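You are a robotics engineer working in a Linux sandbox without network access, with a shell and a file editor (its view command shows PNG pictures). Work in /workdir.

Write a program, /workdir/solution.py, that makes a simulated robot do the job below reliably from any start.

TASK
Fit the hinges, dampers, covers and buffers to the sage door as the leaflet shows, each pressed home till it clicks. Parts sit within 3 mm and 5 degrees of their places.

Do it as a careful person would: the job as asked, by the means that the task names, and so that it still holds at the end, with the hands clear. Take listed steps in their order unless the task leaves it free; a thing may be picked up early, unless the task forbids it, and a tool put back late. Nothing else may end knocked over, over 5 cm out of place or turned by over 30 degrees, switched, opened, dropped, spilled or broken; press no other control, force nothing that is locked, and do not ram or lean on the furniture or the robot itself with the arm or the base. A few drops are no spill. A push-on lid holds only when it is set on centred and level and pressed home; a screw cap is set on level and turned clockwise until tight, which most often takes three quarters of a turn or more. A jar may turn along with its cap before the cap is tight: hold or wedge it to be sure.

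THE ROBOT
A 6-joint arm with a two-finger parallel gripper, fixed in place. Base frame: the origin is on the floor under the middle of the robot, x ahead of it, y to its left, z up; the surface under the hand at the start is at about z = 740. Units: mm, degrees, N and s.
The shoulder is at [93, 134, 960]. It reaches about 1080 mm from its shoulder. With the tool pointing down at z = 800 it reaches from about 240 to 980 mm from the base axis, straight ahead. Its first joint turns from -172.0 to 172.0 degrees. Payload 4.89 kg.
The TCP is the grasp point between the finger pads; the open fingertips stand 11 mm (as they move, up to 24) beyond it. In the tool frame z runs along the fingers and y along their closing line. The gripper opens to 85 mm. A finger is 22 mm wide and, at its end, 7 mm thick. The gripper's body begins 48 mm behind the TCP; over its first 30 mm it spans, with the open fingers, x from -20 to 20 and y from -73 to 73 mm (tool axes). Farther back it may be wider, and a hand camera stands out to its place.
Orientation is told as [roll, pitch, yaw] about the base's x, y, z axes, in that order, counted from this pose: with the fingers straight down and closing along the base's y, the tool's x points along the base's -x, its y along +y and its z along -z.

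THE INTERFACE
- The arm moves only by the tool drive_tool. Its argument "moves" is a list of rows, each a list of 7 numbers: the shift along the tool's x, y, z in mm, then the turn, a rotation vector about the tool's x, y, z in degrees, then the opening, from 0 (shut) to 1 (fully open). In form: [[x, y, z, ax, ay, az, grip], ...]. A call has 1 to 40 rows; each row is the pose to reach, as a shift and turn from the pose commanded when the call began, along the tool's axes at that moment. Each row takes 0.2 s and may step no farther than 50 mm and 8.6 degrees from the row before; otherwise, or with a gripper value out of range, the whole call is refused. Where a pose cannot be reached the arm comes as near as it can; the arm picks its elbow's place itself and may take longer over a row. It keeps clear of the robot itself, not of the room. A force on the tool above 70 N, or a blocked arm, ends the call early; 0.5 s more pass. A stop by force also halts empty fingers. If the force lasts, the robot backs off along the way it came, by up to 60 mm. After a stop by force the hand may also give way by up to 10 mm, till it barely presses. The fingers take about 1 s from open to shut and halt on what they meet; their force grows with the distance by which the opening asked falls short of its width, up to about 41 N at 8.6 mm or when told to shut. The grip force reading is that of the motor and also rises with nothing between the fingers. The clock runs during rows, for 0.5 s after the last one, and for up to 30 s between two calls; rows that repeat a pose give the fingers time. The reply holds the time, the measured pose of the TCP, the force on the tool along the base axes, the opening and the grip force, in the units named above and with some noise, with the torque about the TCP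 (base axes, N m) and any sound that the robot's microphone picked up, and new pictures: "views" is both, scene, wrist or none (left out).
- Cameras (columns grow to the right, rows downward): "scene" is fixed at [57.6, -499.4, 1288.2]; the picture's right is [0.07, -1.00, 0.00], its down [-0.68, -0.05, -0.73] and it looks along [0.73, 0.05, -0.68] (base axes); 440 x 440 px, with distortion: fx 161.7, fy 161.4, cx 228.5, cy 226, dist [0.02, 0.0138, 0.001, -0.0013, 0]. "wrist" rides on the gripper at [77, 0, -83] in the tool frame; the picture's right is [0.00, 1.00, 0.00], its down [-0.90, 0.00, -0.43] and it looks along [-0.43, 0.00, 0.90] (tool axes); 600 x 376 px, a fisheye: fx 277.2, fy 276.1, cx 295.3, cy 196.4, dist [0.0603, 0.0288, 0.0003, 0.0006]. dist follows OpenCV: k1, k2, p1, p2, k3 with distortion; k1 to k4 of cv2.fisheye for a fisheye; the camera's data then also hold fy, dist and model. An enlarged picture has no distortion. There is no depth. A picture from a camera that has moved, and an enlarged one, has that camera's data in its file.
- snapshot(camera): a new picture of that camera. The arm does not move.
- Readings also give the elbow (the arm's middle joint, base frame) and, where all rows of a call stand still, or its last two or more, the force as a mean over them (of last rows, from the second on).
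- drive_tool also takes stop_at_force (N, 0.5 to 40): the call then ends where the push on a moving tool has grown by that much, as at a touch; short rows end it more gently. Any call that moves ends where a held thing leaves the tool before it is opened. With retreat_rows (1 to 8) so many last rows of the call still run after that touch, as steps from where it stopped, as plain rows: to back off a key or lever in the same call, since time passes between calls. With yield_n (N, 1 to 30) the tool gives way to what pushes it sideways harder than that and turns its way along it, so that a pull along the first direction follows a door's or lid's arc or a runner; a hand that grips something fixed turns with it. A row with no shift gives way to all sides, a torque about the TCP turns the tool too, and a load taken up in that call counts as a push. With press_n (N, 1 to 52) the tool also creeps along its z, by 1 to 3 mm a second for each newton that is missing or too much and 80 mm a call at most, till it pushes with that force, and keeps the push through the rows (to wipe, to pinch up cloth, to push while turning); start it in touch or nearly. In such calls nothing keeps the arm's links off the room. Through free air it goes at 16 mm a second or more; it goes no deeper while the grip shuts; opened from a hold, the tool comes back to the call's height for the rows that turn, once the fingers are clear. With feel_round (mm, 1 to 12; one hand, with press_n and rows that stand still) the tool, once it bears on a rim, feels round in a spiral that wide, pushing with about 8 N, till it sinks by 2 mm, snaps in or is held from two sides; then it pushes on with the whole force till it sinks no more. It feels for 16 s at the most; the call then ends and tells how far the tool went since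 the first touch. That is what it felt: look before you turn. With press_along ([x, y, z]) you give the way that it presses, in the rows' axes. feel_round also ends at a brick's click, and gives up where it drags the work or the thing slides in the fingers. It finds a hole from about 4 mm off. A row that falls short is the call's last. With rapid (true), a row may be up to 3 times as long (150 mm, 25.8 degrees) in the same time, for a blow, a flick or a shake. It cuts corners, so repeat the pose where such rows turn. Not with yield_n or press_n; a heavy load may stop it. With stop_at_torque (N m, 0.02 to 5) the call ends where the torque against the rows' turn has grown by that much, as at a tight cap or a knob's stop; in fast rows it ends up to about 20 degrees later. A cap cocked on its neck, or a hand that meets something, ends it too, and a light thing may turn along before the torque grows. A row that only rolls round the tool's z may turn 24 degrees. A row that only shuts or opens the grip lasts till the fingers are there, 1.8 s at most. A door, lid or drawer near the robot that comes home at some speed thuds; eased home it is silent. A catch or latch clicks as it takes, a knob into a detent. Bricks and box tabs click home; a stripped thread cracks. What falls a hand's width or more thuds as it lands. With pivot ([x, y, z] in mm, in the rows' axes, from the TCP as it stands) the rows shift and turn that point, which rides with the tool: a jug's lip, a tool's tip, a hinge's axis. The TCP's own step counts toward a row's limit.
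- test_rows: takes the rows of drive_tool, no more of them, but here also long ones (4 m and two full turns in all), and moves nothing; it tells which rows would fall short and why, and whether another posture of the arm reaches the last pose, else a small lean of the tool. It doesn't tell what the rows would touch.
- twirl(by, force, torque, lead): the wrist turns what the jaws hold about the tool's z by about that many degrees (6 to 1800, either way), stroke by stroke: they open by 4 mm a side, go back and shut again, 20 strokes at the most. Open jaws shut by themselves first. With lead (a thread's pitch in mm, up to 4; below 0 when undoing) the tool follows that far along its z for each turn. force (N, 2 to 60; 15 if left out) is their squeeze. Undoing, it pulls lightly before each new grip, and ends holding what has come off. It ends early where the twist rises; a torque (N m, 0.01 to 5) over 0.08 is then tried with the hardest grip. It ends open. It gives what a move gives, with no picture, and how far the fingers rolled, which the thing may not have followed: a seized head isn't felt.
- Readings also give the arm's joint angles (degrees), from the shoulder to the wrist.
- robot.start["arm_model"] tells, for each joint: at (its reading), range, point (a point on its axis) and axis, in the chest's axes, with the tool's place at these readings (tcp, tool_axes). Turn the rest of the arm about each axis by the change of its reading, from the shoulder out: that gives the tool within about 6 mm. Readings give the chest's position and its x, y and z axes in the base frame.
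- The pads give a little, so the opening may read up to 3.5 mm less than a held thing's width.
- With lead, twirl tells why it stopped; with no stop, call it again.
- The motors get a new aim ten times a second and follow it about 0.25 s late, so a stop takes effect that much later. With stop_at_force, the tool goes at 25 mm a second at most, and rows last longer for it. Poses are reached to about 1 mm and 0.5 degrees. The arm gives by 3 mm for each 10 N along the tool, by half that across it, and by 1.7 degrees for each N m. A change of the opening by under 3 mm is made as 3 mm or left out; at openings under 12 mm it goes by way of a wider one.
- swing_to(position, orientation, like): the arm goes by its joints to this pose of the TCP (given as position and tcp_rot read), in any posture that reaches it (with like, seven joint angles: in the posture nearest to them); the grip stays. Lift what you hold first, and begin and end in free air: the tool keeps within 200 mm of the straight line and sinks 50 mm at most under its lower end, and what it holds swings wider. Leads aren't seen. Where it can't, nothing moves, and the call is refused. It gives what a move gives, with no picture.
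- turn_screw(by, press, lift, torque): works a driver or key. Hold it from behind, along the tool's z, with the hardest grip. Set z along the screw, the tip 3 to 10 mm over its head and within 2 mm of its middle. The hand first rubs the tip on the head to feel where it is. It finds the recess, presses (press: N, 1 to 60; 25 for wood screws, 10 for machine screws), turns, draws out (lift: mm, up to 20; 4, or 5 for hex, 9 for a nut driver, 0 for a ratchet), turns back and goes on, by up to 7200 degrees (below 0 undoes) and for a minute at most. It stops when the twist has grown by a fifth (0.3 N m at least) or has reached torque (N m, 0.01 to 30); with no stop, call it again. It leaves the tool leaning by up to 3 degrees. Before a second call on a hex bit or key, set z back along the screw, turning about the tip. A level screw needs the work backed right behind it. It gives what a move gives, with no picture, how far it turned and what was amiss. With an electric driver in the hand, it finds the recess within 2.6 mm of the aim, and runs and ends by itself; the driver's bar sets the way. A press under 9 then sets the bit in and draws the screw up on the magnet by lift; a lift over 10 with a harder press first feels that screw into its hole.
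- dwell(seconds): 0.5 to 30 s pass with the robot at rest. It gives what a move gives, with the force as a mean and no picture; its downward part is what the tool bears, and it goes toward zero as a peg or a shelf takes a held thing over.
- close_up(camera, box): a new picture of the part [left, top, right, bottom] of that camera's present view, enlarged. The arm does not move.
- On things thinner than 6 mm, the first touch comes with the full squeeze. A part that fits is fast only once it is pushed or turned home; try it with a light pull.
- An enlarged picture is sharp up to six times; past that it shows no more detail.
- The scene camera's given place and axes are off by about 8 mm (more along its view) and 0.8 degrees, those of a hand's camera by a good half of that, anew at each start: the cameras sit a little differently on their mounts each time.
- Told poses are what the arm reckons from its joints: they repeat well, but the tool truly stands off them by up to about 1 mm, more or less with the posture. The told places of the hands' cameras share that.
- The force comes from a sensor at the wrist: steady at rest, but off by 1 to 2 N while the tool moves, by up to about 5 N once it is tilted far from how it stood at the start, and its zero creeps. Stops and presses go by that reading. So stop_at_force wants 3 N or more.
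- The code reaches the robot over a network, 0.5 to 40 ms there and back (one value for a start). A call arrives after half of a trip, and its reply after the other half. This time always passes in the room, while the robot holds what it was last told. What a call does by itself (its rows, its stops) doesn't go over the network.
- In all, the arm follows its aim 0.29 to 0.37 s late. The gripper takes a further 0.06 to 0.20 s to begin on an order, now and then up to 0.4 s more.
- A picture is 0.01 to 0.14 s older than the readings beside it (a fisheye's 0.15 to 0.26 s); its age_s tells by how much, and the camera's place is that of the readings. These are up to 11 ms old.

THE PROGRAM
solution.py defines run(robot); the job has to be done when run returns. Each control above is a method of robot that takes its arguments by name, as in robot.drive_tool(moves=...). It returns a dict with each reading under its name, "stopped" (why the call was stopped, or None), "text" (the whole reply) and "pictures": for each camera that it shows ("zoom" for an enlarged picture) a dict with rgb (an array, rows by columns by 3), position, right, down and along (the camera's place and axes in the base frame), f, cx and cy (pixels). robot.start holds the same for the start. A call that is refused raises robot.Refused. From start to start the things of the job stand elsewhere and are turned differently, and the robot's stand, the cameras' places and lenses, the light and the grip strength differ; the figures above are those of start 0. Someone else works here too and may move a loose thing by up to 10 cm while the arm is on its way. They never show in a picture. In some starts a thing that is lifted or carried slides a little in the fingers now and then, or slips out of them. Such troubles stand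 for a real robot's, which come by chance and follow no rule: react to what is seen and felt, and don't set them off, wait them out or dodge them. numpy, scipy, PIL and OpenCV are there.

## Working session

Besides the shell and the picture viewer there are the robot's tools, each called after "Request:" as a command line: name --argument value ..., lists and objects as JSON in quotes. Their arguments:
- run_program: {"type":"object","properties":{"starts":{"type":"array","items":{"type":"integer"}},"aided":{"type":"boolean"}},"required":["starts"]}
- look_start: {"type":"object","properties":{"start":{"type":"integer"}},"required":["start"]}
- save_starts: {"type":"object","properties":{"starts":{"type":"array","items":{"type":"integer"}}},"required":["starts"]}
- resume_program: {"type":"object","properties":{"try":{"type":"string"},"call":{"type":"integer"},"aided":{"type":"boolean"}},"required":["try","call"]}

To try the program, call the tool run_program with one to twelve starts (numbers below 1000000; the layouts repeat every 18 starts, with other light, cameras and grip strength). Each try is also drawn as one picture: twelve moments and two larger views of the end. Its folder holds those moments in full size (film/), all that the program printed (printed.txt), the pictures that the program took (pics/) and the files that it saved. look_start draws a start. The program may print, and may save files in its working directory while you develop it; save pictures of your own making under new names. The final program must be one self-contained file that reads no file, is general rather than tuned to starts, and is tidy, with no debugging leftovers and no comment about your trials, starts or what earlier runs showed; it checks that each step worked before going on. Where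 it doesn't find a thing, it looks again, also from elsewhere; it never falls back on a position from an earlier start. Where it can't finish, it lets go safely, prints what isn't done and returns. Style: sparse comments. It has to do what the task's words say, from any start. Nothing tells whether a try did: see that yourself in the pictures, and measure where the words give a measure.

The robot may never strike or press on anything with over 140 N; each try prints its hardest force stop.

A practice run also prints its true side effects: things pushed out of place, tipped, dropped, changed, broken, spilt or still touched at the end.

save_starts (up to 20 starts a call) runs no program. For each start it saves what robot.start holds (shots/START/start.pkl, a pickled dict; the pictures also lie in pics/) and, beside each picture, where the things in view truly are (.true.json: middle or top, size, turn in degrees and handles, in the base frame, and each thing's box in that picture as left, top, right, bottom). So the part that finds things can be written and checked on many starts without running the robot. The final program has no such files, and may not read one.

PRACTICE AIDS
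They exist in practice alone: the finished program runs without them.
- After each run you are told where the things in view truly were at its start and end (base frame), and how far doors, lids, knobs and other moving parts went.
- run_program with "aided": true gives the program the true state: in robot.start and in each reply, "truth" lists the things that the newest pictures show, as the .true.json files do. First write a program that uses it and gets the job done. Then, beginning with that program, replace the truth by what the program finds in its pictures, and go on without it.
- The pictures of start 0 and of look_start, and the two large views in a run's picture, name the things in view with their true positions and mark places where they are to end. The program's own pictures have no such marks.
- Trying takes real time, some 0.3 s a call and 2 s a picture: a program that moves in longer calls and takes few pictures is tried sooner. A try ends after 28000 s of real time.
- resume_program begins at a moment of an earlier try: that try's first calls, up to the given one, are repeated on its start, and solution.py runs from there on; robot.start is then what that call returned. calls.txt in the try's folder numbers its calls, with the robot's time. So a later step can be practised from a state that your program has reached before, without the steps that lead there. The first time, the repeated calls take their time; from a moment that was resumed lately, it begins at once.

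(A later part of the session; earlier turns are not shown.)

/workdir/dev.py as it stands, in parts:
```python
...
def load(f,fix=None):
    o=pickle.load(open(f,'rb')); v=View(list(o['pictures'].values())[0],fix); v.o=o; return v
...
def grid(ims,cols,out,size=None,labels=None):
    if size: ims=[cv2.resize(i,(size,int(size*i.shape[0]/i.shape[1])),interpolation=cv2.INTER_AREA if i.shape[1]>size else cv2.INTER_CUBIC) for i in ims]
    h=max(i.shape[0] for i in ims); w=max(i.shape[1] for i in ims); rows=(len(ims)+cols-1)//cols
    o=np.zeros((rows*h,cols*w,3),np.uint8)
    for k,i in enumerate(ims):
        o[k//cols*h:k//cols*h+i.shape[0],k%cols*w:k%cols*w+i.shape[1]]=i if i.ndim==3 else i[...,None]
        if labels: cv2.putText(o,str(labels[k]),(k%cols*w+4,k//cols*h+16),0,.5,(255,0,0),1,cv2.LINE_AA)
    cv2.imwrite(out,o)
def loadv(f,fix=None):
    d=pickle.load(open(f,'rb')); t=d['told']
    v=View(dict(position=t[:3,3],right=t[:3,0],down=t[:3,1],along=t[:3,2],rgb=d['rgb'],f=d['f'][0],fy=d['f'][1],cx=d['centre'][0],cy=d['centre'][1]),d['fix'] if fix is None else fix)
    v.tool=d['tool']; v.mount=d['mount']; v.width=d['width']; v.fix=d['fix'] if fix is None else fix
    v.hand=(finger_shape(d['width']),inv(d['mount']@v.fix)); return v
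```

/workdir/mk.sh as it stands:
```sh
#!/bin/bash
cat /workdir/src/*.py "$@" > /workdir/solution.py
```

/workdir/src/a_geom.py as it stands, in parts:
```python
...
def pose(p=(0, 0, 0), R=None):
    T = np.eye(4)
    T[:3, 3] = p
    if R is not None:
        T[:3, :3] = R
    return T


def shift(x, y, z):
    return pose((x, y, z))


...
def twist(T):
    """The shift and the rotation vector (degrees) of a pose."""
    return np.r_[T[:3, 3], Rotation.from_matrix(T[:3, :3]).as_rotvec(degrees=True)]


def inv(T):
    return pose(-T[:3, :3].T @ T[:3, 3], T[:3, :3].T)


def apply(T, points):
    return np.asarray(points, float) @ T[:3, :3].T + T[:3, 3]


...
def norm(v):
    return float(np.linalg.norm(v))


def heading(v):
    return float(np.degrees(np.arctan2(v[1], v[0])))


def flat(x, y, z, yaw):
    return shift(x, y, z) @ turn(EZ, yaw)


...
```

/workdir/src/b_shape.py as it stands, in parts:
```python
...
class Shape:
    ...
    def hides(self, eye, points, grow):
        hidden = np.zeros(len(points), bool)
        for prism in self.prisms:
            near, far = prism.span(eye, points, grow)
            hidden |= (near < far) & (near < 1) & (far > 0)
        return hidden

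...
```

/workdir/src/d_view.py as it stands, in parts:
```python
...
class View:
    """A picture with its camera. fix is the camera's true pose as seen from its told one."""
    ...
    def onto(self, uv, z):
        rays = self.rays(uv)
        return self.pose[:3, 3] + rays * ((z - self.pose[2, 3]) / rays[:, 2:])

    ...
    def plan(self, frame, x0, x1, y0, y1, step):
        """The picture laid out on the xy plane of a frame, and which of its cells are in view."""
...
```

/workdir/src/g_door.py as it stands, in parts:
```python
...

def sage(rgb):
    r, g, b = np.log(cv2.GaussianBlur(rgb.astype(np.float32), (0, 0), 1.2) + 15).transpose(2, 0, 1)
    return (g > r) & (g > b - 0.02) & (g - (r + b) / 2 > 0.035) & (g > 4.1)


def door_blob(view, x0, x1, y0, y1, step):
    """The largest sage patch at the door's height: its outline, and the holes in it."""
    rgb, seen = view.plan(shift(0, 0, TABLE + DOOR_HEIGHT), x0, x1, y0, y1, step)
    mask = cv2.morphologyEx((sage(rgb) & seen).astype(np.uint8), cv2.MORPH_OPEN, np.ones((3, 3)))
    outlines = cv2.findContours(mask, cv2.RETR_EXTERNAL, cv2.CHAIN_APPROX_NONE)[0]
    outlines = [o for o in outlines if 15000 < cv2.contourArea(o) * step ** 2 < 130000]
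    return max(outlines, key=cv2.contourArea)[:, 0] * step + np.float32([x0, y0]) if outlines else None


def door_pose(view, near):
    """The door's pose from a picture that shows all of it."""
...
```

Request:
run_program --starts '[0,1,2,3,4,5,6,7,8]' --aided true

```text
start 0: the program ran to its end; ended at 54 s after 49 calls; force stops 0; side effects: none; picture: runs/016_start0/film.png
truly, at the start (base frame, mm): press-in hinge middle [836.0, -239.0, 770.0], turned -173.0 degrees; press-in hinge middle [607.0, -245.0, 753.0], turned -128.0 degrees; cup cover middle [425.0, -800.0, 744.0], turned 3.0 degrees; cup cover middle [329.0, -900.0, 744.0], turned -58.0 degrees; hinge damper middle [416.0, -456.0, 750.0], turned 142.0 degrees; hinge damper middle [244.0, -741.0, 750.0], turned -126.0 degrees; arm cover middle [317.0, -409.0, 745.0], turned -160.0 degrees; arm cover middle [235.0, -640.0, 745.0], turned 102.0 degrees; door buffer middle [496.0, -373.0, 746.0], turned 26.0 degrees; door buffer middle [784.0, -405.0, 746.0], turned 91.0 degrees
truly, at the end (base frame, mm): press-in hinge middle [836.0, -239.0, 770.0], turned -173.0 degrees; press-in hinge middle [607.0, -245.0, 753.0], turned -128.0 degrees; cup cover middle [425.0, -800.0, 744.0], turned 3.0 degrees; cup cover middle [329.0, -900.0, 744.0], turned -58.0 degrees; hinge damper middle [416.0, -456.0, 750.0], turned 142.0 degrees; hinge damper middle [244.0, -741.0, 750.0], turned -126.0 degrees; arm cover middle [235.0, -640.0, 745.0], turned 102.0 degrees; bored sage door middle [555.0, -555.0, 776.0], turned -135.0 degrees
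felt 785.2604487197168
[ 556.36 -555.96  785.26   -0.     -0.   -135.12] [-1.57  2.3   5.    0.05  0.15 -0.43] 0.9203695556533216

start 1: the program ran to its end; ended at 55 s after 49 calls; force stops 0; side effects: none; picture: runs/016_start1/film.png
truly, at the start (base frame, mm): press-in hinge middle [265.0, 871.0, 762.0], turned -27.0 degrees; press-in hinge middle [153.0, 603.0, 753.0], turned 20.0 degrees; cup cover middle [710.0, 358.0, 744.0], turned -52.0 degrees; cup cover middle [915.0, 293.0, 744.0], turned 34.0 degrees; hinge damper middle [594.0, 169.0, 750.0], turned -23.0 degrees; hinge damper middle [767.0, 253.0, 750.0], turned -44.0 degrees; arm cover middle [810.0, 395.0, 745.0], turned -99.0 degrees; arm cover middle [764.0, 189.0, 745.0], turned -42.0 degrees; door buffer middle [304.0, 460.0, 748.0], turned -134.0 degrees
truly, at the end (base frame, mm): press-in hinge middle [265.0, 871.0, 762.0], turned -27.0 degrees; press-in hinge middle [153.0, 603.0, 753.0], turned 20.0 degrees; cup cover middle [710.0, 358.0, 744.0], turned -52.0 degrees; cup cover middle [915.0, 293.0, 744.0], turned 34.0 degrees; hinge damper middle [594.0, 169.0, 750.0], turned -23.0 degrees; hinge damper middle [767.0, 253.0, 750.0], turned -44.0 degrees; arm cover middle [810.0, 395.0, 745.0], turned -99.0 degrees; arm cover middle [764.0, 189.0, 745.0], turned -42.0 degrees; bored sage door middle [484.0, 484.0, 776.0], turned -45.0 degrees; quart of sage undercoat middle [1153.0, 361.0, 801.0], turned -45.0 degrees
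felt 785.2604487197168
[484.49 484.7  785.26   0.     0.   -44.92] [-2.17 -4.24 -4.45  0.11 -0.23  0.32] 0.9719376391982183

start 2: the program ran to its end; ended at 53 s after 49 calls; force stops 0; side effects: none; picture: runs/016_start2/film.png
truly, at the start (base frame, mm): press-in hinge middle [792.0, 553.0, 754.0], turned -100.0 degrees; press-in hinge middle [867.0, 424.0, 753.0], turned -28.0 degrees; cup cover middle [633.0, -303.0, 744.0], turned -152.0 degrees; cup cover middle [853.0, -315.0, 744.0], turned 23.0 degrees; hinge damper middle [540.0, -86.0, 750.0], turned -179.0 degrees; hinge damper middle [788.0, -168.0, 750.0], turned -38.0 degrees; arm cover middle [539.0, -161.0, 745.0], turned -125.0 degrees; arm cover middle [621.0, -211.0, 745.0], turned -6.0 degrees; door buffer middle [600.0, 396.0, 746.0], turned -60.0 degrees; door buffer middle [640.0, 461.0, 746.0], turned -139.0 degrees
truly, at the end (base frame, mm): press-in hinge middle [792.0, 553.0, 754.0], turned -100.0 degrees; press-in hinge middle [867.0, 424.0, 753.0], turned -28.0 degrees; cup cover middle [633.0, -303.0, 744.0], turned -152.0 degrees; cup cover middle [853.0, -315.0, 744.0], turned 23.0 degrees; hinge damper middle [540.0, -86.0, 750.0], turned -179.0 degrees; hinge damper middle [788.0, -168.0, 750.0], turned -38.0 degrees; arm cover middle [539.0, -161.0, 745.0], turned -125.0 degrees; arm cover middle [621.0, -211.0, 745.0], turned -6.0 degrees; bored sage door middle [735.0, 100.0, 776.0], turned -90.0 degrees
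felt 784.9604487197169
[734.82  99.88 784.96  -0.    -0.   -90.06] [-0.68 -3.68  0.41 -0.69  0.5  -0.26] 0.9297217631535003

start 3: the program ran to its end; ended at 53 s after 47 calls; force stops 0; side effects: none; picture: runs/016_start3/film.png
truly, at the start (base frame, mm): press-in hinge middle [831.0, 642.0, 770.0], turned -69.0 degrees; press-in hinge middle [748.0, 451.0, 755.0], turned 84.0 degrees; cup cover middle [835.0, -155.0, 744.0], turned -160.0 degrees; cup cover middle [730.0, -118.0, 744.0], turned -6.0 degrees; hinge damper middle [503.0, -274.0, 750.0], turned -81.0 degrees; hinge damper middle [638.0, -168.0, 750.0], turned 15.0 degrees; arm cover middle [643.0, -233.0, 745.0], turned -90.0 degrees
truly, at the end (base frame, mm): press-in hinge middle [831.0, 642.0, 770.0], turned -69.0 degrees; press-in hinge middle [748.0, 451.0, 755.0], turned 84.0 degrees; cup cover middle [835.0, -155.0, 744.0], turned -160.0 degrees; cup cover middle [730.0, -118.0, 744.0], turned -6.0 degrees; hinge damper middle [503.0, -274.0, 750.0], turned -81.0 degrees; hinge damper middle [638.0, -168.0, 750.0], turned 15.0 degrees; arm cover middle [643.0, -233.0, 745.0], turned -90.0 degrees; arm cover middle [733.0, -60.0, 745.0], turned -67.0 degrees
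felt 785.3604487197168
[684.55 200.11 785.36  -0.    -0.   -90.13] [ 2.68  2.06  6.39 -0.35 -0.13  0.05] 0.9119316177091547
cup cover [ 835. -155.  744.] no place to look from

start 4: the program ran to its end; ended at 54 s after 49 calls; force stops 0; side effects: none; picture: runs/016_start4/film.png
truly, at the start (base frame, mm): press-in hinge middle [822.0, 578.0, 756.0], turned -177.0 degrees; press-in hinge middle [516.0, 499.0, 753.0], turned 54.0 degrees; cup cover middle [681.0, -190.0, 744.0], turned -73.0 degrees; cup cover middle [612.0, -325.0, 744.0], turned 1.0 degrees; hinge damper middle [427.0, 4.0, 750.0], turned 111.0 degrees; hinge damper middle [841.0, -161.0, 750.0], turned 41.0 degrees; arm cover middle [506.0, 76.0, 745.0], turned 3.0 degrees; arm cover middle [754.0, -339.0, 745.0], turned 144.0 degrees; door buffer middle [761.0, 402.0, 746.0], turned 68.0 degrees; door buffer middle [493.0, 356.0, 746.0], turned -169.0 degrees; bored sage door middle [685.0, 150.0, 776.0], turned -90.0 degrees
truly, at the end (base frame, mm): press-in hinge middle [822.0, 578.0, 756.0], turned -177.0 degrees; press-in hinge middle [516.0, 499.0, 753.0], turned 54.0 degrees; cup cover middle [681.0, -190.0, 744.0], turned -73.0 degrees; cup cover middle [612.0, -325.0, 744.0], turned 1.0 degrees; hinge damper middle [427.0, 4.0, 750.0], turned 111.0 degrees; hinge damper middle [841.0, -161.0, 750.0], turned 41.0 degrees; arm cover middle [506.0, 76.0, 745.0], turned 3.0 degrees; arm cover middle [754.0, -339.0, 745.0], turned 144.0 degrees
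felt 785.2604487197168
[684.52 149.88 785.26   0.     0.   -89.86] [-0.42  2.18 -7.25 -0.21 -0.23 -0.15] 0.968859649122807

start 5: the program ran to its end; ended at 55 s after 49 calls; force stops 0; side effects: none; picture: runs/016_start5/film.png
truly, at the start (base frame, mm): press-in hinge middle [893.0, 456.0, 770.0], turned 124.0 degrees; press-in hinge middle [615.0, 419.0, 753.0], turned 6.0 degrees; cup cover middle [505.0, 7.0, 744.0], turned 132.0 degrees; cup cover middle [566.0, -94.0, 744.0], turned -127.0 degrees; hinge damper middle [813.0, -170.0, 750.0], turned 0.0 degrees; hinge damper middle [815.0, -240.0, 750.0], turned 141.0 degrees; arm cover middle [721.0, -133.0, 745.0], turned 75.0 degrees; arm cover middle [669.0, -236.0, 745.0], turned 53.0 degrees; door buffer middle [708.0, 461.0, 746.0], turned -109.0 degrees; door buffer middle [743.0, 607.0, 746.0], turned 155.0 degrees
truly, at the end (base frame, mm): cup cover middle [505.0, 7.0, 744.0], turned 132.0 degrees; cup cover middle [566.0, -94.0, 744.0], turned -127.0 degrees; hinge damper middle [813.0, -170.0, 750.0], turned 0.0 degrees; hinge damper middle [815.0, -240.0, 750.0], turned 141.0 degrees; arm cover middle [721.0, -133.0, 745.0], turned 75.0 degrees; arm cover middle [669.0, -236.0, 745.0], turned 53.0 degrees; bored sage door middle [785.0, 100.0, 776.0], turned -90.0 degrees
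felt 784.9604487197169
[784.53 100.64 784.96   0.     0.   -89.95] [ 0.77 -1.54  2.23  0.03 -0.38 -0.54] 0.870509977827051

start 6: the program ran to its end; ended at 57 s after 49 calls; force stops 0; side effects: none; picture: runs/016_start6/film.png
truly, at the start (base frame, mm): press-in hinge middle [818.0, 446.0, 765.0], turned 114.0 degrees; press-in hinge middle [784.0, 600.0, 753.0], turned -79.0 degrees; cup cover middle [646.0, -176.0, 744.0], turned 139.0 degrees; cup cover middle [779.0, -183.0, 744.0], turned -134.0 degrees; hinge damper middle [516.0, 33.0, 750.0], turned 126.0 degrees; hinge damper middle [736.0, -253.0, 750.0], turned 112.0 degrees; arm cover middle [554.0, -299.0, 745.0], turned 58.0 degrees; arm cover middle [796.0, -260.0, 745.0], turned -160.0 degrees; door buffer middle [623.0, 357.0, 746.0], turned 105.0 degrees; door buffer middle [524.0, 218.0, 746.0], turned 164.0 degrees; bored sage door middle [685.0, 100.0, 776.0], turned -90.0 degrees
truly, at the end (base frame, mm): press-in hinge middle [818.0, 446.0, 765.0], turned 114.0 degrees; press-in hinge middle [784.0, 600.0, 753.0], turned -79.0 degrees; cup cover middle [646.0, -176.0, 744.0], turned 139.0 degrees; cup cover middle [779.0, -183.0, 744.0], turned -134.0 degrees; hinge damper middle [516.0, 33.0, 750.0], turned 126.0 degrees; hinge damper middle [736.0, -253.0, 750.0], turned 112.0 degrees; arm cover middle [554.0, -299.0, 745.0], turned 58.0 degrees; arm cover middle [796.0, -260.0, 745.0], turned -160.0 degrees; bored sage door middle [685.0, 100.0, 776.0], turned -90.0 degrees
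felt 784.7604487197168
[684.64 100.5  784.76  -0.    -0.   -90.02] [-2.11 -5.6  11.56  0.19 -0.1  -0.01] 0.9109311740890689

start 7: the program crashed; ended at 22 s after 13 calls; force stops 0; side effects: none; picture: runs/016_start7/film.png
truly, at the start (base frame, mm): press-in hinge middle [714.0, 373.0, 759.0], turned 115.0 degrees; press-in hinge middle [802.0, 456.0, 765.0], turned 36.0 degrees; cup cover middle [659.0, -365.0, 744.0], turned -140.0 degrees; cup cover middle [372.0, -150.0, 744.0], turned -27.0 degrees; hinge damper middle [804.0, -171.0, 750.0], turned -1.0 degrees; hinge damper middle [513.0, -193.0, 750.0], turned -172.0 degrees; arm cover middle [587.0, -138.0, 745.0], turned 18.0 degrees; door buffer middle [505.0, 472.0, 746.0], turned 109.0 degrees; door buffer middle [522.0, 252.0, 746.0], turned 132.0 degrees
truly, at the end (base frame, mm): press-in hinge middle [714.0, 373.0, 759.0], turned 115.0 degrees; press-in hinge middle [802.0, 456.0, 765.0], turned 36.0 degrees; cup cover middle [659.0, -365.0, 744.0], turned -140.0 degrees; cup cover middle [372.0, -150.0, 744.0], turned -27.0 degrees; hinge damper middle [804.0, -171.0, 750.0], turned -1.0 degrees; hinge damper middle [513.0, -193.0, 750.0], turned -172.0 degrees; arm cover middle [587.0, -138.0, 745.0], turned 18.0 degrees
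Traceback (most recent call last):
  File "solution.py", line 829, in run
    arm,room,door=setup(robot)
                  ~~~~~^^^^^^^
  File "solution.py", line 789, in setup
    door,first=find_door(arm,room)
               ~~~~~~~~~^^^^^^^^^^
  File "solution.py", line 706, in find_door
    raise Trouble("the door was not found")
<run_path>.Trouble: the door was not found

start 8: the program ran to its end; ended at 53 s after 45 calls; force stops 0; side effects: none; picture: runs/016_start8/film.png
truly, at the start (base frame, mm): press-in hinge middle [351.0, 780.0, 765.0], turned -135.0 degrees; press-in hinge middle [196.0, 948.0, 753.0], turned -48.0 degrees; cup cover middle [508.0, 351.0, 744.0], turned -168.0 degrees; cup cover middle [925.0, 543.0, 744.0], turned -155.0 degrees; hinge damper middle [621.0, 222.0, 750.0], turned -117.0 degrees; hinge damper middle [716.0, 410.0, 750.0], turned 69.0 degrees; arm cover middle [677.0, 269.0, 745.0], turned 115.0 degrees; arm cover middle [788.0, 230.0, 745.0], turned -92.0 degrees; door buffer middle [345.0, 561.0, 748.0], turned -135.0 degrees
truly, at the end (base frame, mm): press-in hinge middle [351.0, 780.0, 765.0], turned -135.0 degrees; press-in hinge middle [196.0, 948.0, 753.0], turned -48.0 degrees; cup cover middle [508.0, 351.0, 744.0], turned -168.0 degrees; cup cover middle [925.0, 543.0, 744.0], turned -155.0 degrees; hinge damper middle [621.0, 222.0, 750.0], turned -117.0 degrees; hinge damper middle [716.0, 410.0, 750.0], turned 69.0 degrees; arm cover middle [677.0, 269.0, 745.0], turned 115.0 degrees; arm cover middle [788.0, 230.0, 745.0], turned -92.0 degrees
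felt 785.2604487197168
[519.6  590.46 785.26   0.     0.   -44.99] [-2.13 -1.65 -8.22  0.45  0.01  0.02] 0.9722896743979718
cup cover [925. 543. 744.] no place to look from
```

```bash
cd /workdir && cat > t6.py <<'E'
from dev import *
ims=[]
for s in range(9):
    v=loadv(f'runs/016_start{s}/v000.pkl'); ims.append(v.rgb[...,::-1])
    m=sage(v.rgb); print(s,m.mean())
grid(ims,5,'view/s1.png',380)
E
python3 t6.py
```

```text
0 0.175
1 0.1531611111111111
2 0.18029444444444445
3 0.15945833333333334
4 0.16513611111111112
5 0.14836666666666667
6 0.1559111111111111
7 8.333333333333334e-06
8 0.16566944444444445
```

View /workdir/view/s1.png

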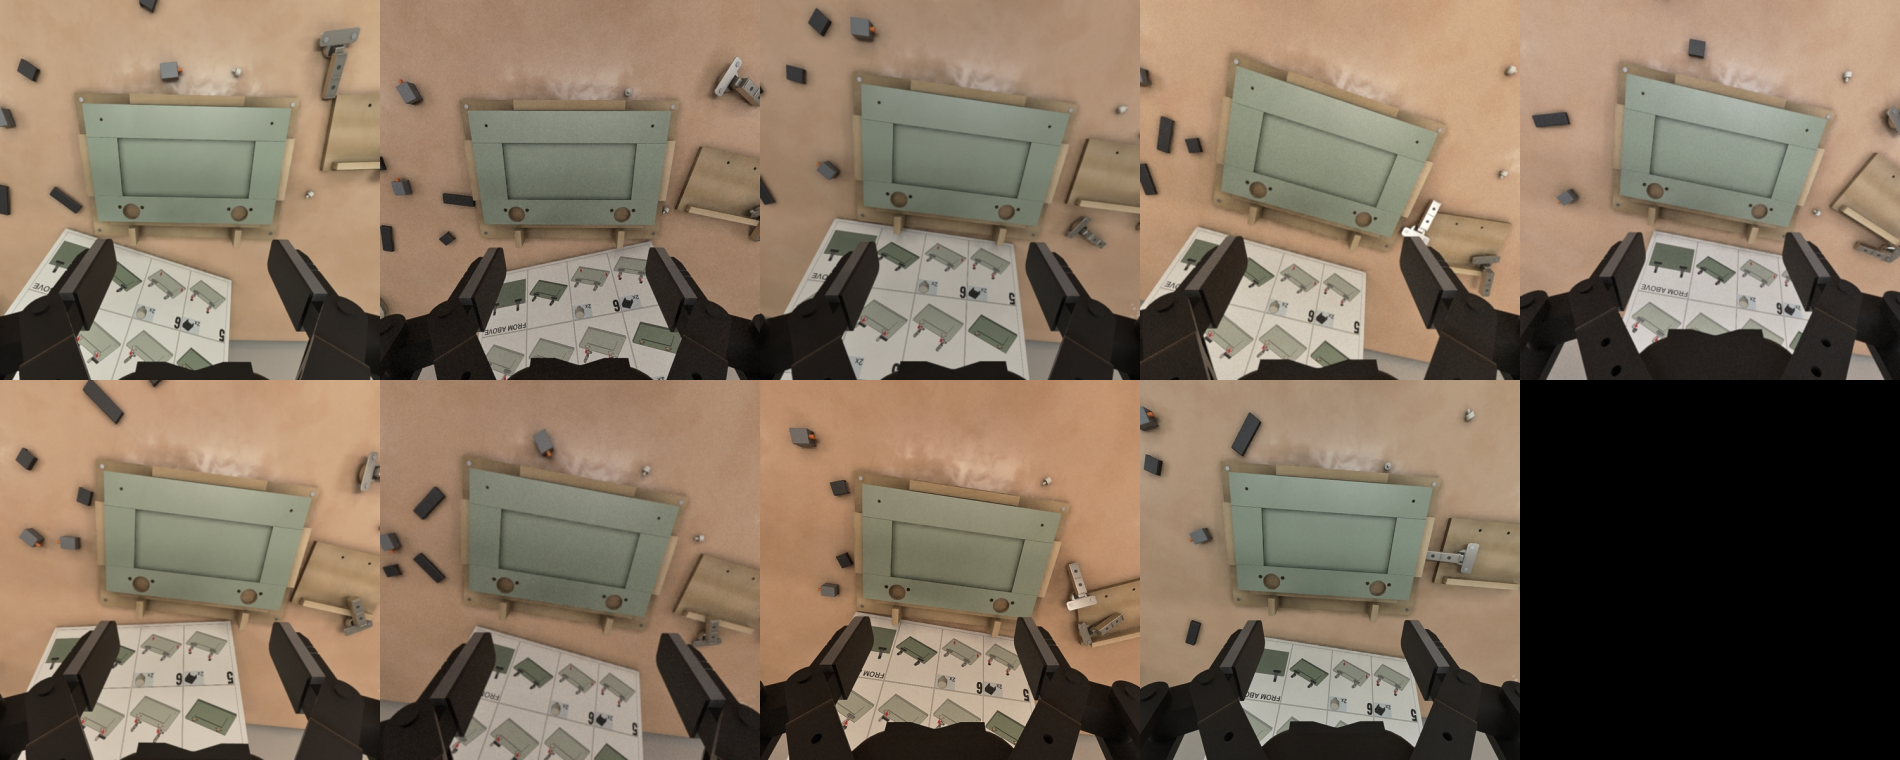

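```bash
cd /workdir && cat > t6.py <<'E'
from dev import *
DD={7:flat(685,100,786,-90)}
for s in range(9):
    v=loadv(f'runs/016_start{s}/v000.pkl')
    L=np.log(cv2.GaussianBlur(v.rgb.astype(np.float32),(0,0),1.2)+8); c=np.dstack([L[...,0]-L[...,2],L[...,1]-(L[...,0]+L[...,2])/2,L.mean(2)])
    def med(u,w,h=8): return np.median(c[w-h:w+h,u-h:u+h].reshape(-1,3),0)
    tan=(c[...,0]>0.25)&(c[...,2]>4.3)
    t=np.median(c[tan],0); d=med(300,280); 
    lo=c[400:520,200:400].reshape(-1,3); w=np.median(lo[lo[:,2]>np.percentile(lo[:,2],60)],0)
    np.set_printoptions(precision=3)
    print(s,'table',t,'door-t',d-t,'white-t',w-t,'white',w)
E
python3 t6.py
```

```text
0 table [0.381 0.019 5.077] door-t [-0.306  0.09  -0.175] white-t [-0.286  0.01   0.217] white [0.094 0.03  5.294]
1 table [ 0.387 -0.004  4.925] door-t [-0.304  0.092 -0.181] white-t [-0.285  0.011  0.216] white [0.102 0.006 5.141]
2 table [0.368 0.005 4.931] door-t [-0.297  0.093 -0.19 ] white-t [-0.277  0.009  0.216] white [0.091 0.014 5.147]
3 table [0.419 0.01  5.09 ] door-t [-0.3    0.086 -0.163] white-t [-0.285  0.008  0.209] white [0.134 0.018 5.3  ]
4 table [ 0.339 -0.006  5.098] door-t [-0.303  0.087 -0.168] white-t [-0.286  0.005  0.212] white [ 0.053 -0.001  5.31 ]
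5 table [0.442 0.008 5.063] door-t [-0.293  0.089 -0.191] white-t [-0.282  0.01   0.201] white [0.16  0.018 5.263]
6 table [ 0.419 -0.005  4.899] door-t [-0.303  0.092 -0.173] white-t [-0.286  0.009  0.238] white [0.133 0.005 5.137]
7 table [0.518 0.001 4.964] door-t [-0.294  0.094 -0.218] white-t [-0.281  0.012  0.225] white [0.237 0.013 5.189]
8 table [0.344 0.016 4.972] door-t [-0.307  0.09  -0.152] white-t [-0.284  0.009  0.224] white [0.06  0.025 5.196]
```

```bash
cd /workdir && python3 - <<'E'
s=open('src/g_door.py').read()
a=s.index('def sage'); b=s.index('def door_blob')
s=s[:a]+'''def hues(rgb, blur=1.2):
    """Warmth, greenness and lightness of each pixel."""
    r, g, b = np.log(cv2.GaussianBlur(rgb.astype(np.float32), (0, 0), blur) + 8).transpose(2, 0, 1)
    return np.dstack([r - b, g - (r + b) / 2, (r + g + b) / 3])


def table_hue(view):
    """The table's colour in a picture, as the measure for the camera's colour cast."""
    h = hues(view.rgb).reshape(-1, 3)
    h = h[h[:, 2] > 4.2]
    return np.median(h[h[:, 0] > np.percentile(h[:, 0], 90) - 0.15], axis=0)


'''+s[b:]
s=s.replace('''    mask = cv2.morphologyEx((sage(rgb) & seen).astype(np.uint8), cv2.MORPH_OPEN, np.ones((3, 3)))
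''','''    warm, green, light = (hues(rgb) - table_hue(view)).transpose(2, 0, 1)
    sage = (warm < -0.17) & (green > 0.05) & (light > -0.8) & seen
    mask = cv2.morphologyEx(sage.astype(np.uint8), cv2.MORPH_OPEN, np.ones((3, 3)))
''')
open('src/g_door.py','w').write(s)
E
cat > t6.py <<'E'
from dev import *
for d in sorted(glob.glob('shots/*'),key=lambda s:int(s[6:])):
    s=pickle.load(open(d+'/start.pkl','rb')); v=View(s['pictures']['scene']); o=door_blob(v,-300,1100,-1100,1100,5)
    print(d[6:],None if o is None else np.round(np.r_[cv2.minAreaRect(o.astype(np.float32))[:2]]),end='; ')
print()
for s in range(9):
    v=loadv(f'runs/016_start{s}/v000.pkl'); near=v.onto(v.size/2,786)[0,:2]
    d,_=door_pose(v,near); print(s,None if d is None else twist(d), [table_hue(loadv(f)).round(2).tolist() for f in sorted(glob.glob(f'runs/016_start{s}/v*.pkl'))[5:14:2]])
E
python3 t6.py; ./mk.sh x_dev.py x_k.py x4.py
```

```text
0 [ 561. -546.  361.  223.]; 1 [480. 490. 219. 361.]; 2 [738.  88. 222. 367.]; 3 [688. 206. 222. 362.]; 4 [698. 142. 365. 225.]; 5 [785.  90. 220. 360.]; 6 [678. 110. 350. 225.]; 7 [665.  95. 360. 220.]; 8 [525. 603. 228. 360.]; 9 [728.  95. 370. 225.]; 10 [695. -88. 365. 230.]; 11 [474. 554. 223. 361.]; 12 [800.  57. 230. 365.]; 13 [700. 160. 380. 220.]; 14 [720. 107. 220. 355.]; 15 [730.  20. 350. 220.]; 16 [742. 138. 365. 225.]; 17 [680.  17. 220. 365.]; 18 [ 562. -550.  364.  223.]; 19 [488. 490. 223. 364.]; 21 [712. 197. 365. 235.]; 22 [662. 160. 360. 215.]; 26 [511. 576. 216. 354.]; 30 [770.  37. 220. 355.]; 40 [688. 133. 232. 367.]; 
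0 [ 554.44 -552.92  789.04   -0.     -0.   -135.6 ] [[0.38999998569488525, 0.019999999552965164, 5.03000020980835], [0.3700000047683716, 0.029999999329447746, 5.110000133514404], [0.4000000059604645, 0.019999999552965164, 5.079999923706055], [0.4000000059604645, 0.05999999865889549, 4.849999904632568], [0.4099999964237213, 0.029999999329447746, 4.860000133514404]]
1 [485.94 491.92 782.71   0.     0.   -44.35] [[0.4000000059604645, -0.0, 5.0], [0.3799999952316284, -0.0, 5.099999904632568], [0.4000000059604645, 0.0, 4.880000114440918], [0.4000000059604645, -0.0, 4.849999904632568], [0.4099999964237213, 0.009999999776482582, 4.860000133514404]]
2 [733.41  96.03 785.31  -0.    -0.   -90.61] [[0.3799999952316284, 0.009999999776482582, 5.039999961853027], [0.3700000047683716, 0.0, 5.019999980926514], [0.38999998569488525, 0.009999999776482582, 4.949999809265137], [0.38999998569488525, 0.009999999776482582, 4.900000095367432], [0.38999998569488525, 0.009999999776482582, 4.829999923706055]]
3 [678.69 196.2  790.27  -0.    -0.   -90.06] [[0.4300000071525574, 0.009999999776482582, 5.039999961853027], [0.41999998688697815, 0.009999999776482582, 5.019999980926514], [0.4300000071525574, 0.009999999776482582, 5.050000190734863], [0.4300000071525574, 0.009999999776482582, 5.070000171661377], [0.44999998807907104, 0.019999999552965164, 4.889999866485596]]
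4 [682.72 152.52 777.98   0.     0.   -89.88] [[0.3499999940395355, -0.009999999776482582, 5.010000228881836], [0.3400000035762787, -0.0, 5.099999904632568], [0.36000001430511475, -0.0, 4.980000019073486], [0.3499999940395355, -0.009999999776482582, 4.980000019073486], [0.3700000047683716, -0.0, 4.980000019073486]]
5 [785.07 104.58 787.29  -0.    -0.   -90.26] [[0.44999998807907104, 0.009999999776482582, 5.150000095367432], [0.4300000071525574, 0.009999999776482582, 5.139999866485596], [0.46000000834465027, 0.009999999776482582, 4.989999771118164], [0.46000000834465027, 0.009999999776482582, 4.980000019073486], [0.46000000834465027, 0.009999999776482582, 5.010000228881836]]
6 [686.62 103.71 797.68   0.     0.   -89.97] [[0.4300000071525574, -0.0, 4.869999885559082], [0.4099999964237213, -0.0, 5.110000133514404], [0.4300000071525574, -0.0, 4.820000171661377], [0.4399999976158142, 0.0, 4.71999979019165], [0.44999998807907104, 0.009999999776482582, 4.75]]
7 [686.43  93.89 780.2   -0.    -0.   -90.31] [[0.6000000238418579, 0.0, 4.75]]
8 [523.27 597.47 778.58   0.     0.   -44.99] [[0.3499999940395355, 0.019999999552965164, 4.940000057220459], [0.3400000035762787, 0.019999999552965164, 4.96999979019165], [0.36000001430511475, 0.019999999552965164, 4.909999847412109], [0.3700000047683716, 0.019999999552965164, 4.800000190734863], [0.36000001430511475, 0.05000000074505806, 4.71999979019165]]
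```

Request:
run_program --starts '[7,9,10,11,12,13,14,15,16,17]' --aided true

```text
start 7: the program ran to its end; ended at 54 s after 49 calls; force stops 0; side effects: none; picture: runs/017_start7/film.png
truly, at the start (base frame, mm): press-in hinge middle [714.0, 373.0, 759.0], turned 115.0 degrees; press-in hinge middle [802.0, 456.0, 765.0], turned 36.0 degrees; cup cover middle [659.0, -365.0, 744.0], turned -140.0 degrees; cup cover middle [372.0, -150.0, 744.0], turned -27.0 degrees; hinge damper middle [804.0, -171.0, 750.0], turned -1.0 degrees; hinge damper middle [513.0, -193.0, 750.0], turned -172.0 degrees; arm cover middle [587.0, -138.0, 745.0], turned 18.0 degrees; door buffer middle [505.0, 472.0, 746.0], turned 109.0 degrees; door buffer middle [522.0, 252.0, 746.0], turned 132.0 degrees
truly, at the end (base frame, mm): press-in hinge middle [714.0, 373.0, 759.0], turned 115.0 degrees; press-in hinge middle [802.0, 456.0, 765.0], turned 36.0 degrees; cup cover middle [659.0, -365.0, 744.0], turned -140.0 degrees; cup cover middle [372.0, -150.0, 744.0], turned -27.0 degrees; hinge damper middle [804.0, -171.0, 750.0], turned -1.0 degrees; hinge damper middle [513.0, -193.0, 750.0], turned -172.0 degrees; arm cover middle [587.0, -138.0, 745.0], turned 18.0 degrees; quart of sage undercoat middle [1070.0, -460.0, 801.0], turned -90.0 degrees
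felt 785.1604487197168
[684.79 100.69 785.16  -0.    -0.   -90.05] [ 5.31 -0.61 -4.84 -0.2   0.2  -0.14] 0.9662671992898357

start 9: the program ran to its end; ended at 52 s after 47 calls; force stops 0; side effects: none; picture: runs/017_start9/film.png
truly, at the start (base frame, mm): press-in hinge middle [716.0, 533.0, 756.0], turned -107.0 degrees; press-in hinge middle [855.0, 443.0, 770.0], turned -86.0 degrees; cup cover middle [475.0, -29.0, 744.0], turned 126.0 degrees; cup cover middle [880.0, -161.0, 744.0], turned -143.0 degrees; hinge damper middle [609.0, -389.0, 750.0], turned -17.0 degrees; hinge damper middle [970.0, -236.0, 750.0], turned -60.0 degrees; arm cover middle [663.0, -134.0, 745.0], turned -114.0 degrees; arm cover middle [696.0, -254.0, 745.0], turned 4.0 degrees; door buffer middle [521.0, 270.0, 746.0], turned -20.0 degrees; bored sage door middle [735.0, 100.0, 776.0], turned -90.0 degrees
truly, at the end (base frame, mm): press-in hinge middle [716.0, 533.0, 756.0], turned -107.0 degrees; press-in hinge middle [855.0, 443.0, 770.0], turned -86.0 degrees; cup cover middle [475.0, -29.0, 744.0], turned 126.0 degrees; cup cover middle [880.0, -161.0, 744.0], turned -143.0 degrees; hinge damper middle [609.0, -389.0, 750.0], turned -17.0 degrees; hinge damper middle [970.0, -236.0, 750.0], turned -60.0 degrees; arm cover middle [663.0, -134.0, 745.0], turned -114.0 degrees; arm cover middle [696.0, -254.0, 745.0], turned 4.0 degrees
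felt 784.4604487197169
[735.25  99.95 784.46  -0.    -0.   -90.06] [-0.21  1.12  5.34 -0.24 -0.09 -0.08] 0.9586267605633803
hinge damper [ 970. -236.  750.] no place to look from

start 10: the program ran to its end; ended at 55 s after 49 calls; force stops 0; side effects: none; picture: runs/017_start10/film.png
truly, at the start (base frame, mm): press-in hinge middle [684.0, 344.0, 756.0], turned -149.0 degrees; press-in hinge middle [553.0, 265.0, 753.0], turned -32.0 degrees; cup cover middle [838.0, -403.0, 744.0], turned 55.0 degrees; cup cover middle [548.0, -374.0, 744.0], turned -15.0 degrees; hinge damper middle [467.0, -282.0, 750.0], turned 96.0 degrees; hinge damper middle [671.0, -386.0, 750.0], turned -75.0 degrees; arm cover middle [506.0, -176.0, 745.0], turned 74.0 degrees; arm cover middle [702.0, -332.0, 745.0], turned -21.0 degrees; door buffer middle [784.0, 198.0, 746.0], turned 119.0 degrees; door buffer middle [430.0, 96.0, 746.0], turned 158.0 degrees; hinge rest middle [680.0, 245.0, 756.0], turned -90.0 degrees; bored sage door middle [685.0, -100.0, 776.0], turned -90.0 degrees
truly, at the end (base frame, mm): press-in hinge middle [553.0, 265.0, 753.0], turned -32.0 degrees; cup cover middle [838.0, -403.0, 744.0], turned 55.0 degrees; cup cover middle [548.0, -374.0, 744.0], turned -15.0 degrees; hinge damper middle [467.0, -282.0, 750.0], turned 96.0 degrees; hinge damper middle [671.0, -386.0, 750.0], turned -75.0 degrees; arm cover middle [506.0, -176.0, 745.0], turned 74.0 degrees; arm cover middle [702.0, -332.0, 745.0], turned -21.0 degrees; bored sage door middle [685.0, -100.0, 776.0], turned -90.0 degrees
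felt 784.9604487197169
[ 684.8  -100.99  784.96   -0.     -0.    -90.06] [ 0.54 -0.94  0.51  0.17 -0.11 -0.12] 0.9475625543112413

start 11: the program ran to its end; ended at 57 s after 49 calls; force stops 0; side effects: none; picture: runs/017_start11/film.png
truly, at the start (base frame, mm): press-in hinge middle [221.0, 756.0, 754.0], turned -140.0 degrees; press-in hinge middle [410.0, 871.0, 753.0], turned -46.0 degrees; cup cover middle [537.0, 240.0, 744.0], turned 28.0 degrees; cup cover middle [731.0, 241.0, 744.0], turned -8.0 degrees; hinge damper middle [692.0, 308.0, 750.0], turned 59.0 degrees; hinge damper middle [827.0, 452.0, 750.0], turned 146.0 degrees; arm cover middle [893.0, 244.0, 745.0], turned -138.0 degrees; arm cover middle [871.0, 407.0, 745.0], turned 8.0 degrees; door buffer middle [113.0, 846.0, 746.0], turned -105.0 degrees; door buffer middle [76.0, 872.0, 746.0], turned -174.0 degrees
truly, at the end (base frame, mm): press-in hinge middle [221.0, 756.0, 754.0], turned -140.0 degrees; press-in hinge middle [410.0, 871.0, 753.0], turned -46.0 degrees; cup cover middle [537.0, 240.0, 744.0], turned 28.0 degrees; cup cover middle [731.0, 241.0, 744.0], turned -8.0 degrees; hinge damper middle [692.0, 308.0, 750.0], turned 59.0 degrees; hinge damper middle [827.0, 452.0, 750.0], turned 146.0 degrees; arm cover middle [893.0, 244.0, 745.0], turned -138.0 degrees; arm cover middle [871.0, 407.0, 745.0], turned 8.0 degrees; quart of sage undercoat middle [1153.0, 431.0, 801.0], turned -45.0 degrees
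felt 785.0604487197169
[484.96 555.21 785.06   0.     0.   -45.14] [ 1.26 -0.58  0.78 -0.32 -0.3   0.02] 0.978891820580475

start 12: the program ran to its end; ended at 50 s after 45 calls; force stops 0; side effects: none; picture: runs/017_start12/film.png
truly, at the start (base frame, mm): press-in hinge middle [633.0, 425.0, 753.0], turned 6.0 degrees; press-in hinge middle [891.0, 332.0, 770.0], turned -73.0 degrees; cup cover middle [997.0, -321.0, 744.0], turned -53.0 degrees; cup cover middle [688.0, -196.0, 744.0], turned 73.0 degrees; hinge damper middle [901.0, -271.0, 750.0], turned 149.0 degrees; hinge damper middle [792.0, -218.0, 750.0], turned 78.0 degrees; arm cover middle [746.0, -303.0, 745.0], turned 68.0 degrees; arm cover middle [639.0, -349.0, 745.0], turned 138.0 degrees; door buffer middle [694.0, 324.0, 746.0], turned -92.0 degrees; door buffer middle [706.0, 553.0, 746.0], turned -1.0 degrees
truly, at the end (base frame, mm): press-in hinge middle [633.0, 425.0, 753.0], turned 6.0 degrees; press-in hinge middle [891.0, 332.0, 770.0], turned -73.0 degrees; cup cover middle [997.0, -321.0, 744.0], turned -53.0 degrees; cup cover middle [688.0, -196.0, 744.0], turned 73.0 degrees; hinge damper middle [901.0, -271.0, 750.0], turned 149.0 degrees; hinge damper middle [836.0, -183.0, 750.0], turned 75.0 degrees; arm cover middle [746.0, -303.0, 745.0], turned 68.0 degrees; arm cover middle [639.0, -349.0, 745.0], turned 138.0 degrees; door buffer middle [706.0, 553.0, 746.0], turned -1.0 degrees; bored sage door middle [785.0, 50.0, 776.0], turned -90.0 degrees
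felt 785.0604487197169
[784.71  50.68 785.06   0.     0.   -89.82] [ -4.53  -4.45 -16.24  -0.06  -0.1   -0.66] 0.9875886524822695
cup cover [ 997. -321.  744.] no place to look from

start 13: the program ran to its end; ended at 51 s after 47 calls; force stops 0; side effects: none; picture: runs/017_start13/film.png
truly, at the start (base frame, mm): press-in hinge middle [518.0, 374.0, 753.0], turned 167.0 degrees; press-in hinge middle [530.0, 516.0, 753.0], turned 36.0 degrees; cup cover middle [752.0, -355.0, 744.0], turned -105.0 degrees; cup cover middle [850.0, -192.0, 744.0], turned 66.0 degrees; hinge damper middle [812.0, -280.0, 750.0], turned 154.0 degrees; hinge damper middle [424.0, -47.0, 750.0], turned -21.0 degrees; arm cover middle [540.0, -248.0, 745.0], turned -24.0 degrees; arm cover middle [523.0, -75.0, 745.0], turned 165.0 degrees; bored sage door middle [685.0, 150.0, 776.0], turned -90.0 degrees
truly, at the end (base frame, mm): press-in hinge middle [518.0, 374.0, 753.0], turned 167.0 degrees; press-in hinge middle [530.0, 516.0, 753.0], turned 36.0 degrees; cup cover middle [752.0, -355.0, 744.0], turned -105.0 degrees; cup cover middle [850.0, -192.0, 744.0], turned 66.0 degrees; hinge damper middle [812.0, -280.0, 750.0], turned 154.0 degrees; arm cover middle [540.0, -248.0, 745.0], turned -24.0 degrees; quart of sage undercoat middle [1070.0, -410.0, 801.0], turned -90.0 degrees
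felt 785.6604487197168
[685.26 149.91 785.66  -0.    -0.   -90.13] [  2.43  -3.71 -11.06  -0.36   0.4    0.31] 0.9661604426261307
cup cover [ 850. -192.  744.] no place to look from

start 14: the program ran to its end; ended at 55 s after 47 calls; force stops 0; side effects: none; picture: runs/017_start14/film.png
truly, at the start (base frame, mm): press-in hinge middle [786.0, 567.0, 764.0], turned 94.0 degrees; press-in hinge middle [846.0, 387.0, 770.0], turned 77.0 degrees; cup cover middle [712.0, -215.0, 744.0], turned 18.0 degrees; cup cover middle [574.0, -161.0, 744.0], turned -17.0 degrees; hinge damper middle [590.0, -313.0, 750.0], turned 84.0 degrees; hinge damper middle [915.0, -154.0, 750.0], turned 58.0 degrees; arm cover middle [938.0, -206.0, 745.0], turned -177.0 degrees; arm cover middle [507.0, 83.0, 745.0], turned 64.0 degrees; door buffer middle [519.0, 479.0, 746.0], turned -19.0 degrees; door buffer middle [553.0, 218.0, 746.0], turned 97.0 degrees
truly, at the end (base frame, mm): press-in hinge middle [786.0, 567.0, 764.0], turned 94.0 degrees; press-in hinge middle [846.0, 387.0, 770.0], turned 77.0 degrees; cup cover middle [712.0, -215.0, 744.0], turned 18.0 degrees; cup cover middle [574.0, -161.0, 744.0], turned -17.0 degrees; hinge damper middle [590.0, -313.0, 750.0], turned 84.0 degrees; hinge damper middle [915.0, -154.0, 750.0], turned 58.0 degrees; arm cover middle [938.0, -206.0, 745.0], turned -177.0 degrees; arm cover middle [507.0, 83.0, 745.0], turned 64.0 degrees
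felt 784.8604487197168
[734.69 101.28 784.86  -0.    -0.   -90.05] [ 2.6  -2.69  8.27 -0.06 -0.2   0.1 ] 0.9037861915367483
arm cover [ 938. -206.  745.] no place to look from

start 15: the program ran to its end; ended at 53 s after 47 calls; force stops 0; side effects: none; picture: runs/017_start15/film.png
truly, at the start (base frame, mm): press-in hinge middle [677.0, 274.0, 762.0], turned 127.0 degrees; press-in hinge middle [567.0, 303.0, 753.0], turned -176.0 degrees; cup cover middle [807.0, -341.0, 744.0], turned -6.0 degrees; cup cover middle [478.0, -206.0, 744.0], turned 94.0 degrees; hinge damper middle [750.0, -272.0, 750.0], turned 174.0 degrees; hinge damper middle [843.0, -437.0, 750.0], turned 133.0 degrees; arm cover middle [625.0, -230.0, 745.0], turned 170.0 degrees; arm cover middle [774.0, -481.0, 745.0], turned -7.0 degrees; door buffer middle [940.0, 358.0, 746.0], turned 37.0 degrees; door buffer middle [541.0, -67.0, 746.0], turned -26.0 degrees; bored sage door middle [735.0, 0.0, 776.0], turned -90.0 degrees
truly, at the end (base frame, mm): press-in hinge middle [677.0, 274.0, 762.0], turned 127.0 degrees; press-in hinge middle [567.0, 303.0, 753.0], turned -176.0 degrees; cup cover middle [807.0, -341.0, 744.0], turned -6.0 degrees; cup cover middle [478.0, -206.0, 744.0], turned 94.0 degrees; hinge damper middle [750.0, -272.0, 750.0], turned 174.0 degrees; hinge damper middle [843.0, -437.0, 750.0], turned 133.0 degrees; arm cover middle [774.0, -481.0, 745.0], turned -7.0 degrees; quart of sage undercoat middle [1120.0, -560.0, 801.0], turned -90.0 degrees
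felt 785.8604487197168
[735.19   0.59 785.86  -0.    -0.   -90.07] [ 1.26 -2.49 10.08 -0.23  0.11 -0.06] 0.9224944320712695
door buffer [940. 358. 746.] no place to look from

start 16: the program ran to its end; ended at 51 s after 45 calls; force stops 0; side effects: none; picture: runs/017_start16/film.png
truly, at the start (base frame, mm): press-in hinge middle [601.0, 473.0, 753.0], turned -147.0 degrees; press-in hinge middle [866.0, 493.0, 753.0], turned -165.0 degrees; cup cover middle [628.0, -234.0, 744.0], turned 91.0 degrees; cup cover middle [961.0, -110.0, 744.0], turned -36.0 degrees; hinge damper middle [744.0, -200.0, 750.0], turned -173.0 degrees; hinge damper middle [741.0, -257.0, 750.0], turned -15.0 degrees; arm cover middle [865.0, -107.0, 745.0], turned 141.0 degrees; arm cover middle [665.0, -115.0, 745.0], turned 167.0 degrees; door buffer middle [670.0, 650.0, 746.0], turned -63.0 degrees; door buffer middle [560.0, 107.0, 746.0], turned -146.0 degrees
truly, at the end (base frame, mm): press-in hinge middle [601.0, 473.0, 753.0], turned -147.0 degrees; press-in hinge middle [866.0, 493.0, 753.0], turned -165.0 degrees; cup cover middle [628.0, -234.0, 744.0], turned 91.0 degrees; cup cover middle [961.0, -110.0, 744.0], turned -36.0 degrees; hinge damper middle [744.0, -200.0, 750.0], turned -173.0 degrees; hinge damper middle [741.0, -257.0, 750.0], turned -15.0 degrees; arm cover middle [865.0, -107.0, 745.0], turned 141.0 degrees; arm cover middle [665.0, -115.0, 745.0], turned 167.0 degrees; bored sage door middle [735.0, 150.0, 776.0], turned -90.0 degrees
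felt 785.0604487197169
[735.08 150.37 785.06  -0.    -0.   -90.02] [-2.96 -6.03  0.46  0.27 -0.   -0.26] 0.937960445203463
cup cover [ 961. -110.  744.] no place to look from

start 17: the program ran to its end; ended at 52 s after 45 calls; force stops 0; side effects: none; picture: runs/017_start17/film.png
truly, at the start (base frame, mm): press-in hinge middle [782.0, 410.0, 768.0], turned 118.0 degrees; press-in hinge middle [559.0, 408.0, 753.0], turned -83.0 degrees; cup cover middle [791.0, -423.0, 744.0], turned -70.0 degrees; cup cover middle [537.0, -466.0, 744.0], turned -68.0 degrees; hinge damper middle [835.0, -349.0, 750.0], turned -157.0 degrees; hinge damper middle [703.0, -246.0, 750.0], turned 20.0 degrees; arm cover middle [887.0, -262.0, 745.0], turned 158.0 degrees; arm cover middle [615.0, -260.0, 745.0], turned -175.0 degrees; door buffer middle [636.0, 448.0, 746.0], turned 99.0 degrees
truly, at the end (base frame, mm): press-in hinge middle [782.0, 410.0, 768.0], turned 118.0 degrees; press-in hinge middle [559.0, 408.0, 753.0], turned -83.0 degrees; cup cover middle [791.0, -423.0, 744.0], turned -70.0 degrees; cup cover middle [537.0, -466.0, 744.0], turned -68.0 degrees; hinge damper middle [835.0, -349.0, 750.0], turned -157.0 degrees; arm cover middle [887.0, -262.0, 745.0], turned 158.0 degrees; arm cover middle [615.0, -260.0, 745.0], turned -175.0 degrees
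felt 785.9604487197169
[684.63  -0.57 785.96  -0.    -0.   -90.12] [ 1.56  0.87  1.28 -0.31 -0.23 -0.26] 0.9621645402551694
door buffer [877. 234. 746.] no place to look from
arm cover [ 887. -262.  745.] no place to look from
```

```bash
cd /workdir && cat >> dev.py <<'E'
RUNS={s:f'/workdir/runs/016_start{s}' if s in (0,1,2,3,4,5,6,8) else f'/workdir/runs/017_start{s}' for s in range(18)}
def data(s):
    d=pickle.load(open(RUNS[s]+'/door.pkl','rb')); fs=sorted(glob.glob(RUNS[s]+'/v*.pkl')); n=len(fs)-len(d['log'])
    d['first']=loadv(fs[n-5],d['fix']); d['views']=[(tag,loadv(f),t) for (tag,t),f in zip(d['log'],fs[n:])]
    return d
E
cat > t6.py <<'E'
from dev import *
ims=[]
for s in range(18):
    d=data(s); D=d['door']; out=[]
    for o in d['seen']:
        if o['name'] in ('hinge leaflet','hinge rest','quart of sage undercoat'):
            out.append(f"{o['name'][-7:]} {apply(inv(D),o['centre'])[:2].round()} {round(o['yaw']-heading(D[:3,0]))}")
    print(s,len(d['seen']),sorted(out))
    acc=np.zeros((330,620,3),np.uint8); best=np.full((330,620),1e9)
    for tag,v,t in d['views']:
        if tag not in('survey','leaflet'): continue
        F=D@shift(0,0,-42); rgb,seen=v.plan(F,-620,620,-330,330,2)
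        x,y=np.meshgrid(np.arange(-620,620,2),np.arange(-330,330,2)); P=apply(F,np.c_[x.ravel(),y.ravel(),0*x.ravel()])
        T=inv(v.pose@v.hand[1]); hid=v.hand[0].hides(apply(T,v.pose[:3,3]),apply(T,P),4).reshape(x.shape)
        dist=np.linalg.norm(P-v.pose[:3,3],axis=1).reshape(x.shape)+1e6*(~seen|hid)
        m=dist<best; acc[m]=rgb[m]; best[m]=dist[m]
    ims.append(acc[::-1,:,::-1].copy())
grid(ims,3,'view/s1.png',labels=list(range(18)))
E
python3 t6.py
```

```text
0 14 ['dercoat [559. 384.] 0', 'ge rest [-372.  -74.] 3', 'leaflet [111. 308.] -19']
1 14 ['dercoat [561. 384.] 0', 'ge rest [-348.   41.] -12', 'leaflet [-16. 317.] 14']
2 14 ['dercoat [560. 386.] 0', 'ge rest [-345.   -5.] 0', 'leaflet [ 55. 271.] -2']
3 14 ['dercoat [559. 387.] 0', 'ge rest [-362.   96.] 8', 'leaflet [ 32. 332.] -1']
4 14 ['dercoat [561. 384.] 0', 'ge rest [-390.   22.] -19', 'leaflet [-97. 301.] -1']
5 14 ['dercoat [561. 385.] 0', 'ge rest [-319.   45.] -6', 'leaflet [ 98. 300.] 10']
6 14 ['dercoat [560. 386.] 0', 'ge rest [-363.   46.] -6', 'leaflet [ -9. 347.] -9']
7 14 ['dercoat [560. 386.] 0', 'ge rest [-399.   81.] 24', 'leaflet [  9. 277.] -3']
8 14 ['dercoat [560. 385.] 0', 'ge rest [-340.   11.] -1', 'leaflet [-19. 368.] -7']
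9 14 ['dercoat [560. 385.] 0', 'ge rest [-391.   95.] 4', 'leaflet [ 26. 307.] 1']
10 14 ['dercoat [559. 386.] 0', 'ge rest [-346.   -5.] 0', 'leaflet [-17. 340.] 8']
11 14 ['dercoat [559. 386.] 0', 'ge rest [-334.   43.] -10', 'leaflet [ 56. 341.] -8']
12 15 ['dercoat [562. 384.] 0', 'ge rest [-343.   59.] -3', 'leaflet [  3. 334.] 7']
13 14 ['dercoat [559. 386.] 0', 'ge rest [-345.   -6.] 0', 'leaflet [-68. 323.] -18']
14 14 ['dercoat [561. 386.] 0', 'ge rest [-381.   71.] -15', 'leaflet [-26. 339.] -8']
15 14 ['dercoat [560. 385.] 0', 'ge rest [-364.    2.] -1', 'leaflet [-92. 310.] 18']
16 14 ['dercoat [560. 385.] 0', 'ge rest [-333.   12.] -2', 'leaflet [-41. 299.] -11']
17 14 ['dercoat [559. 387.] 0', 'ge rest [-350.   29.] 3', 'leaflet [-54. 348.] 2']
```

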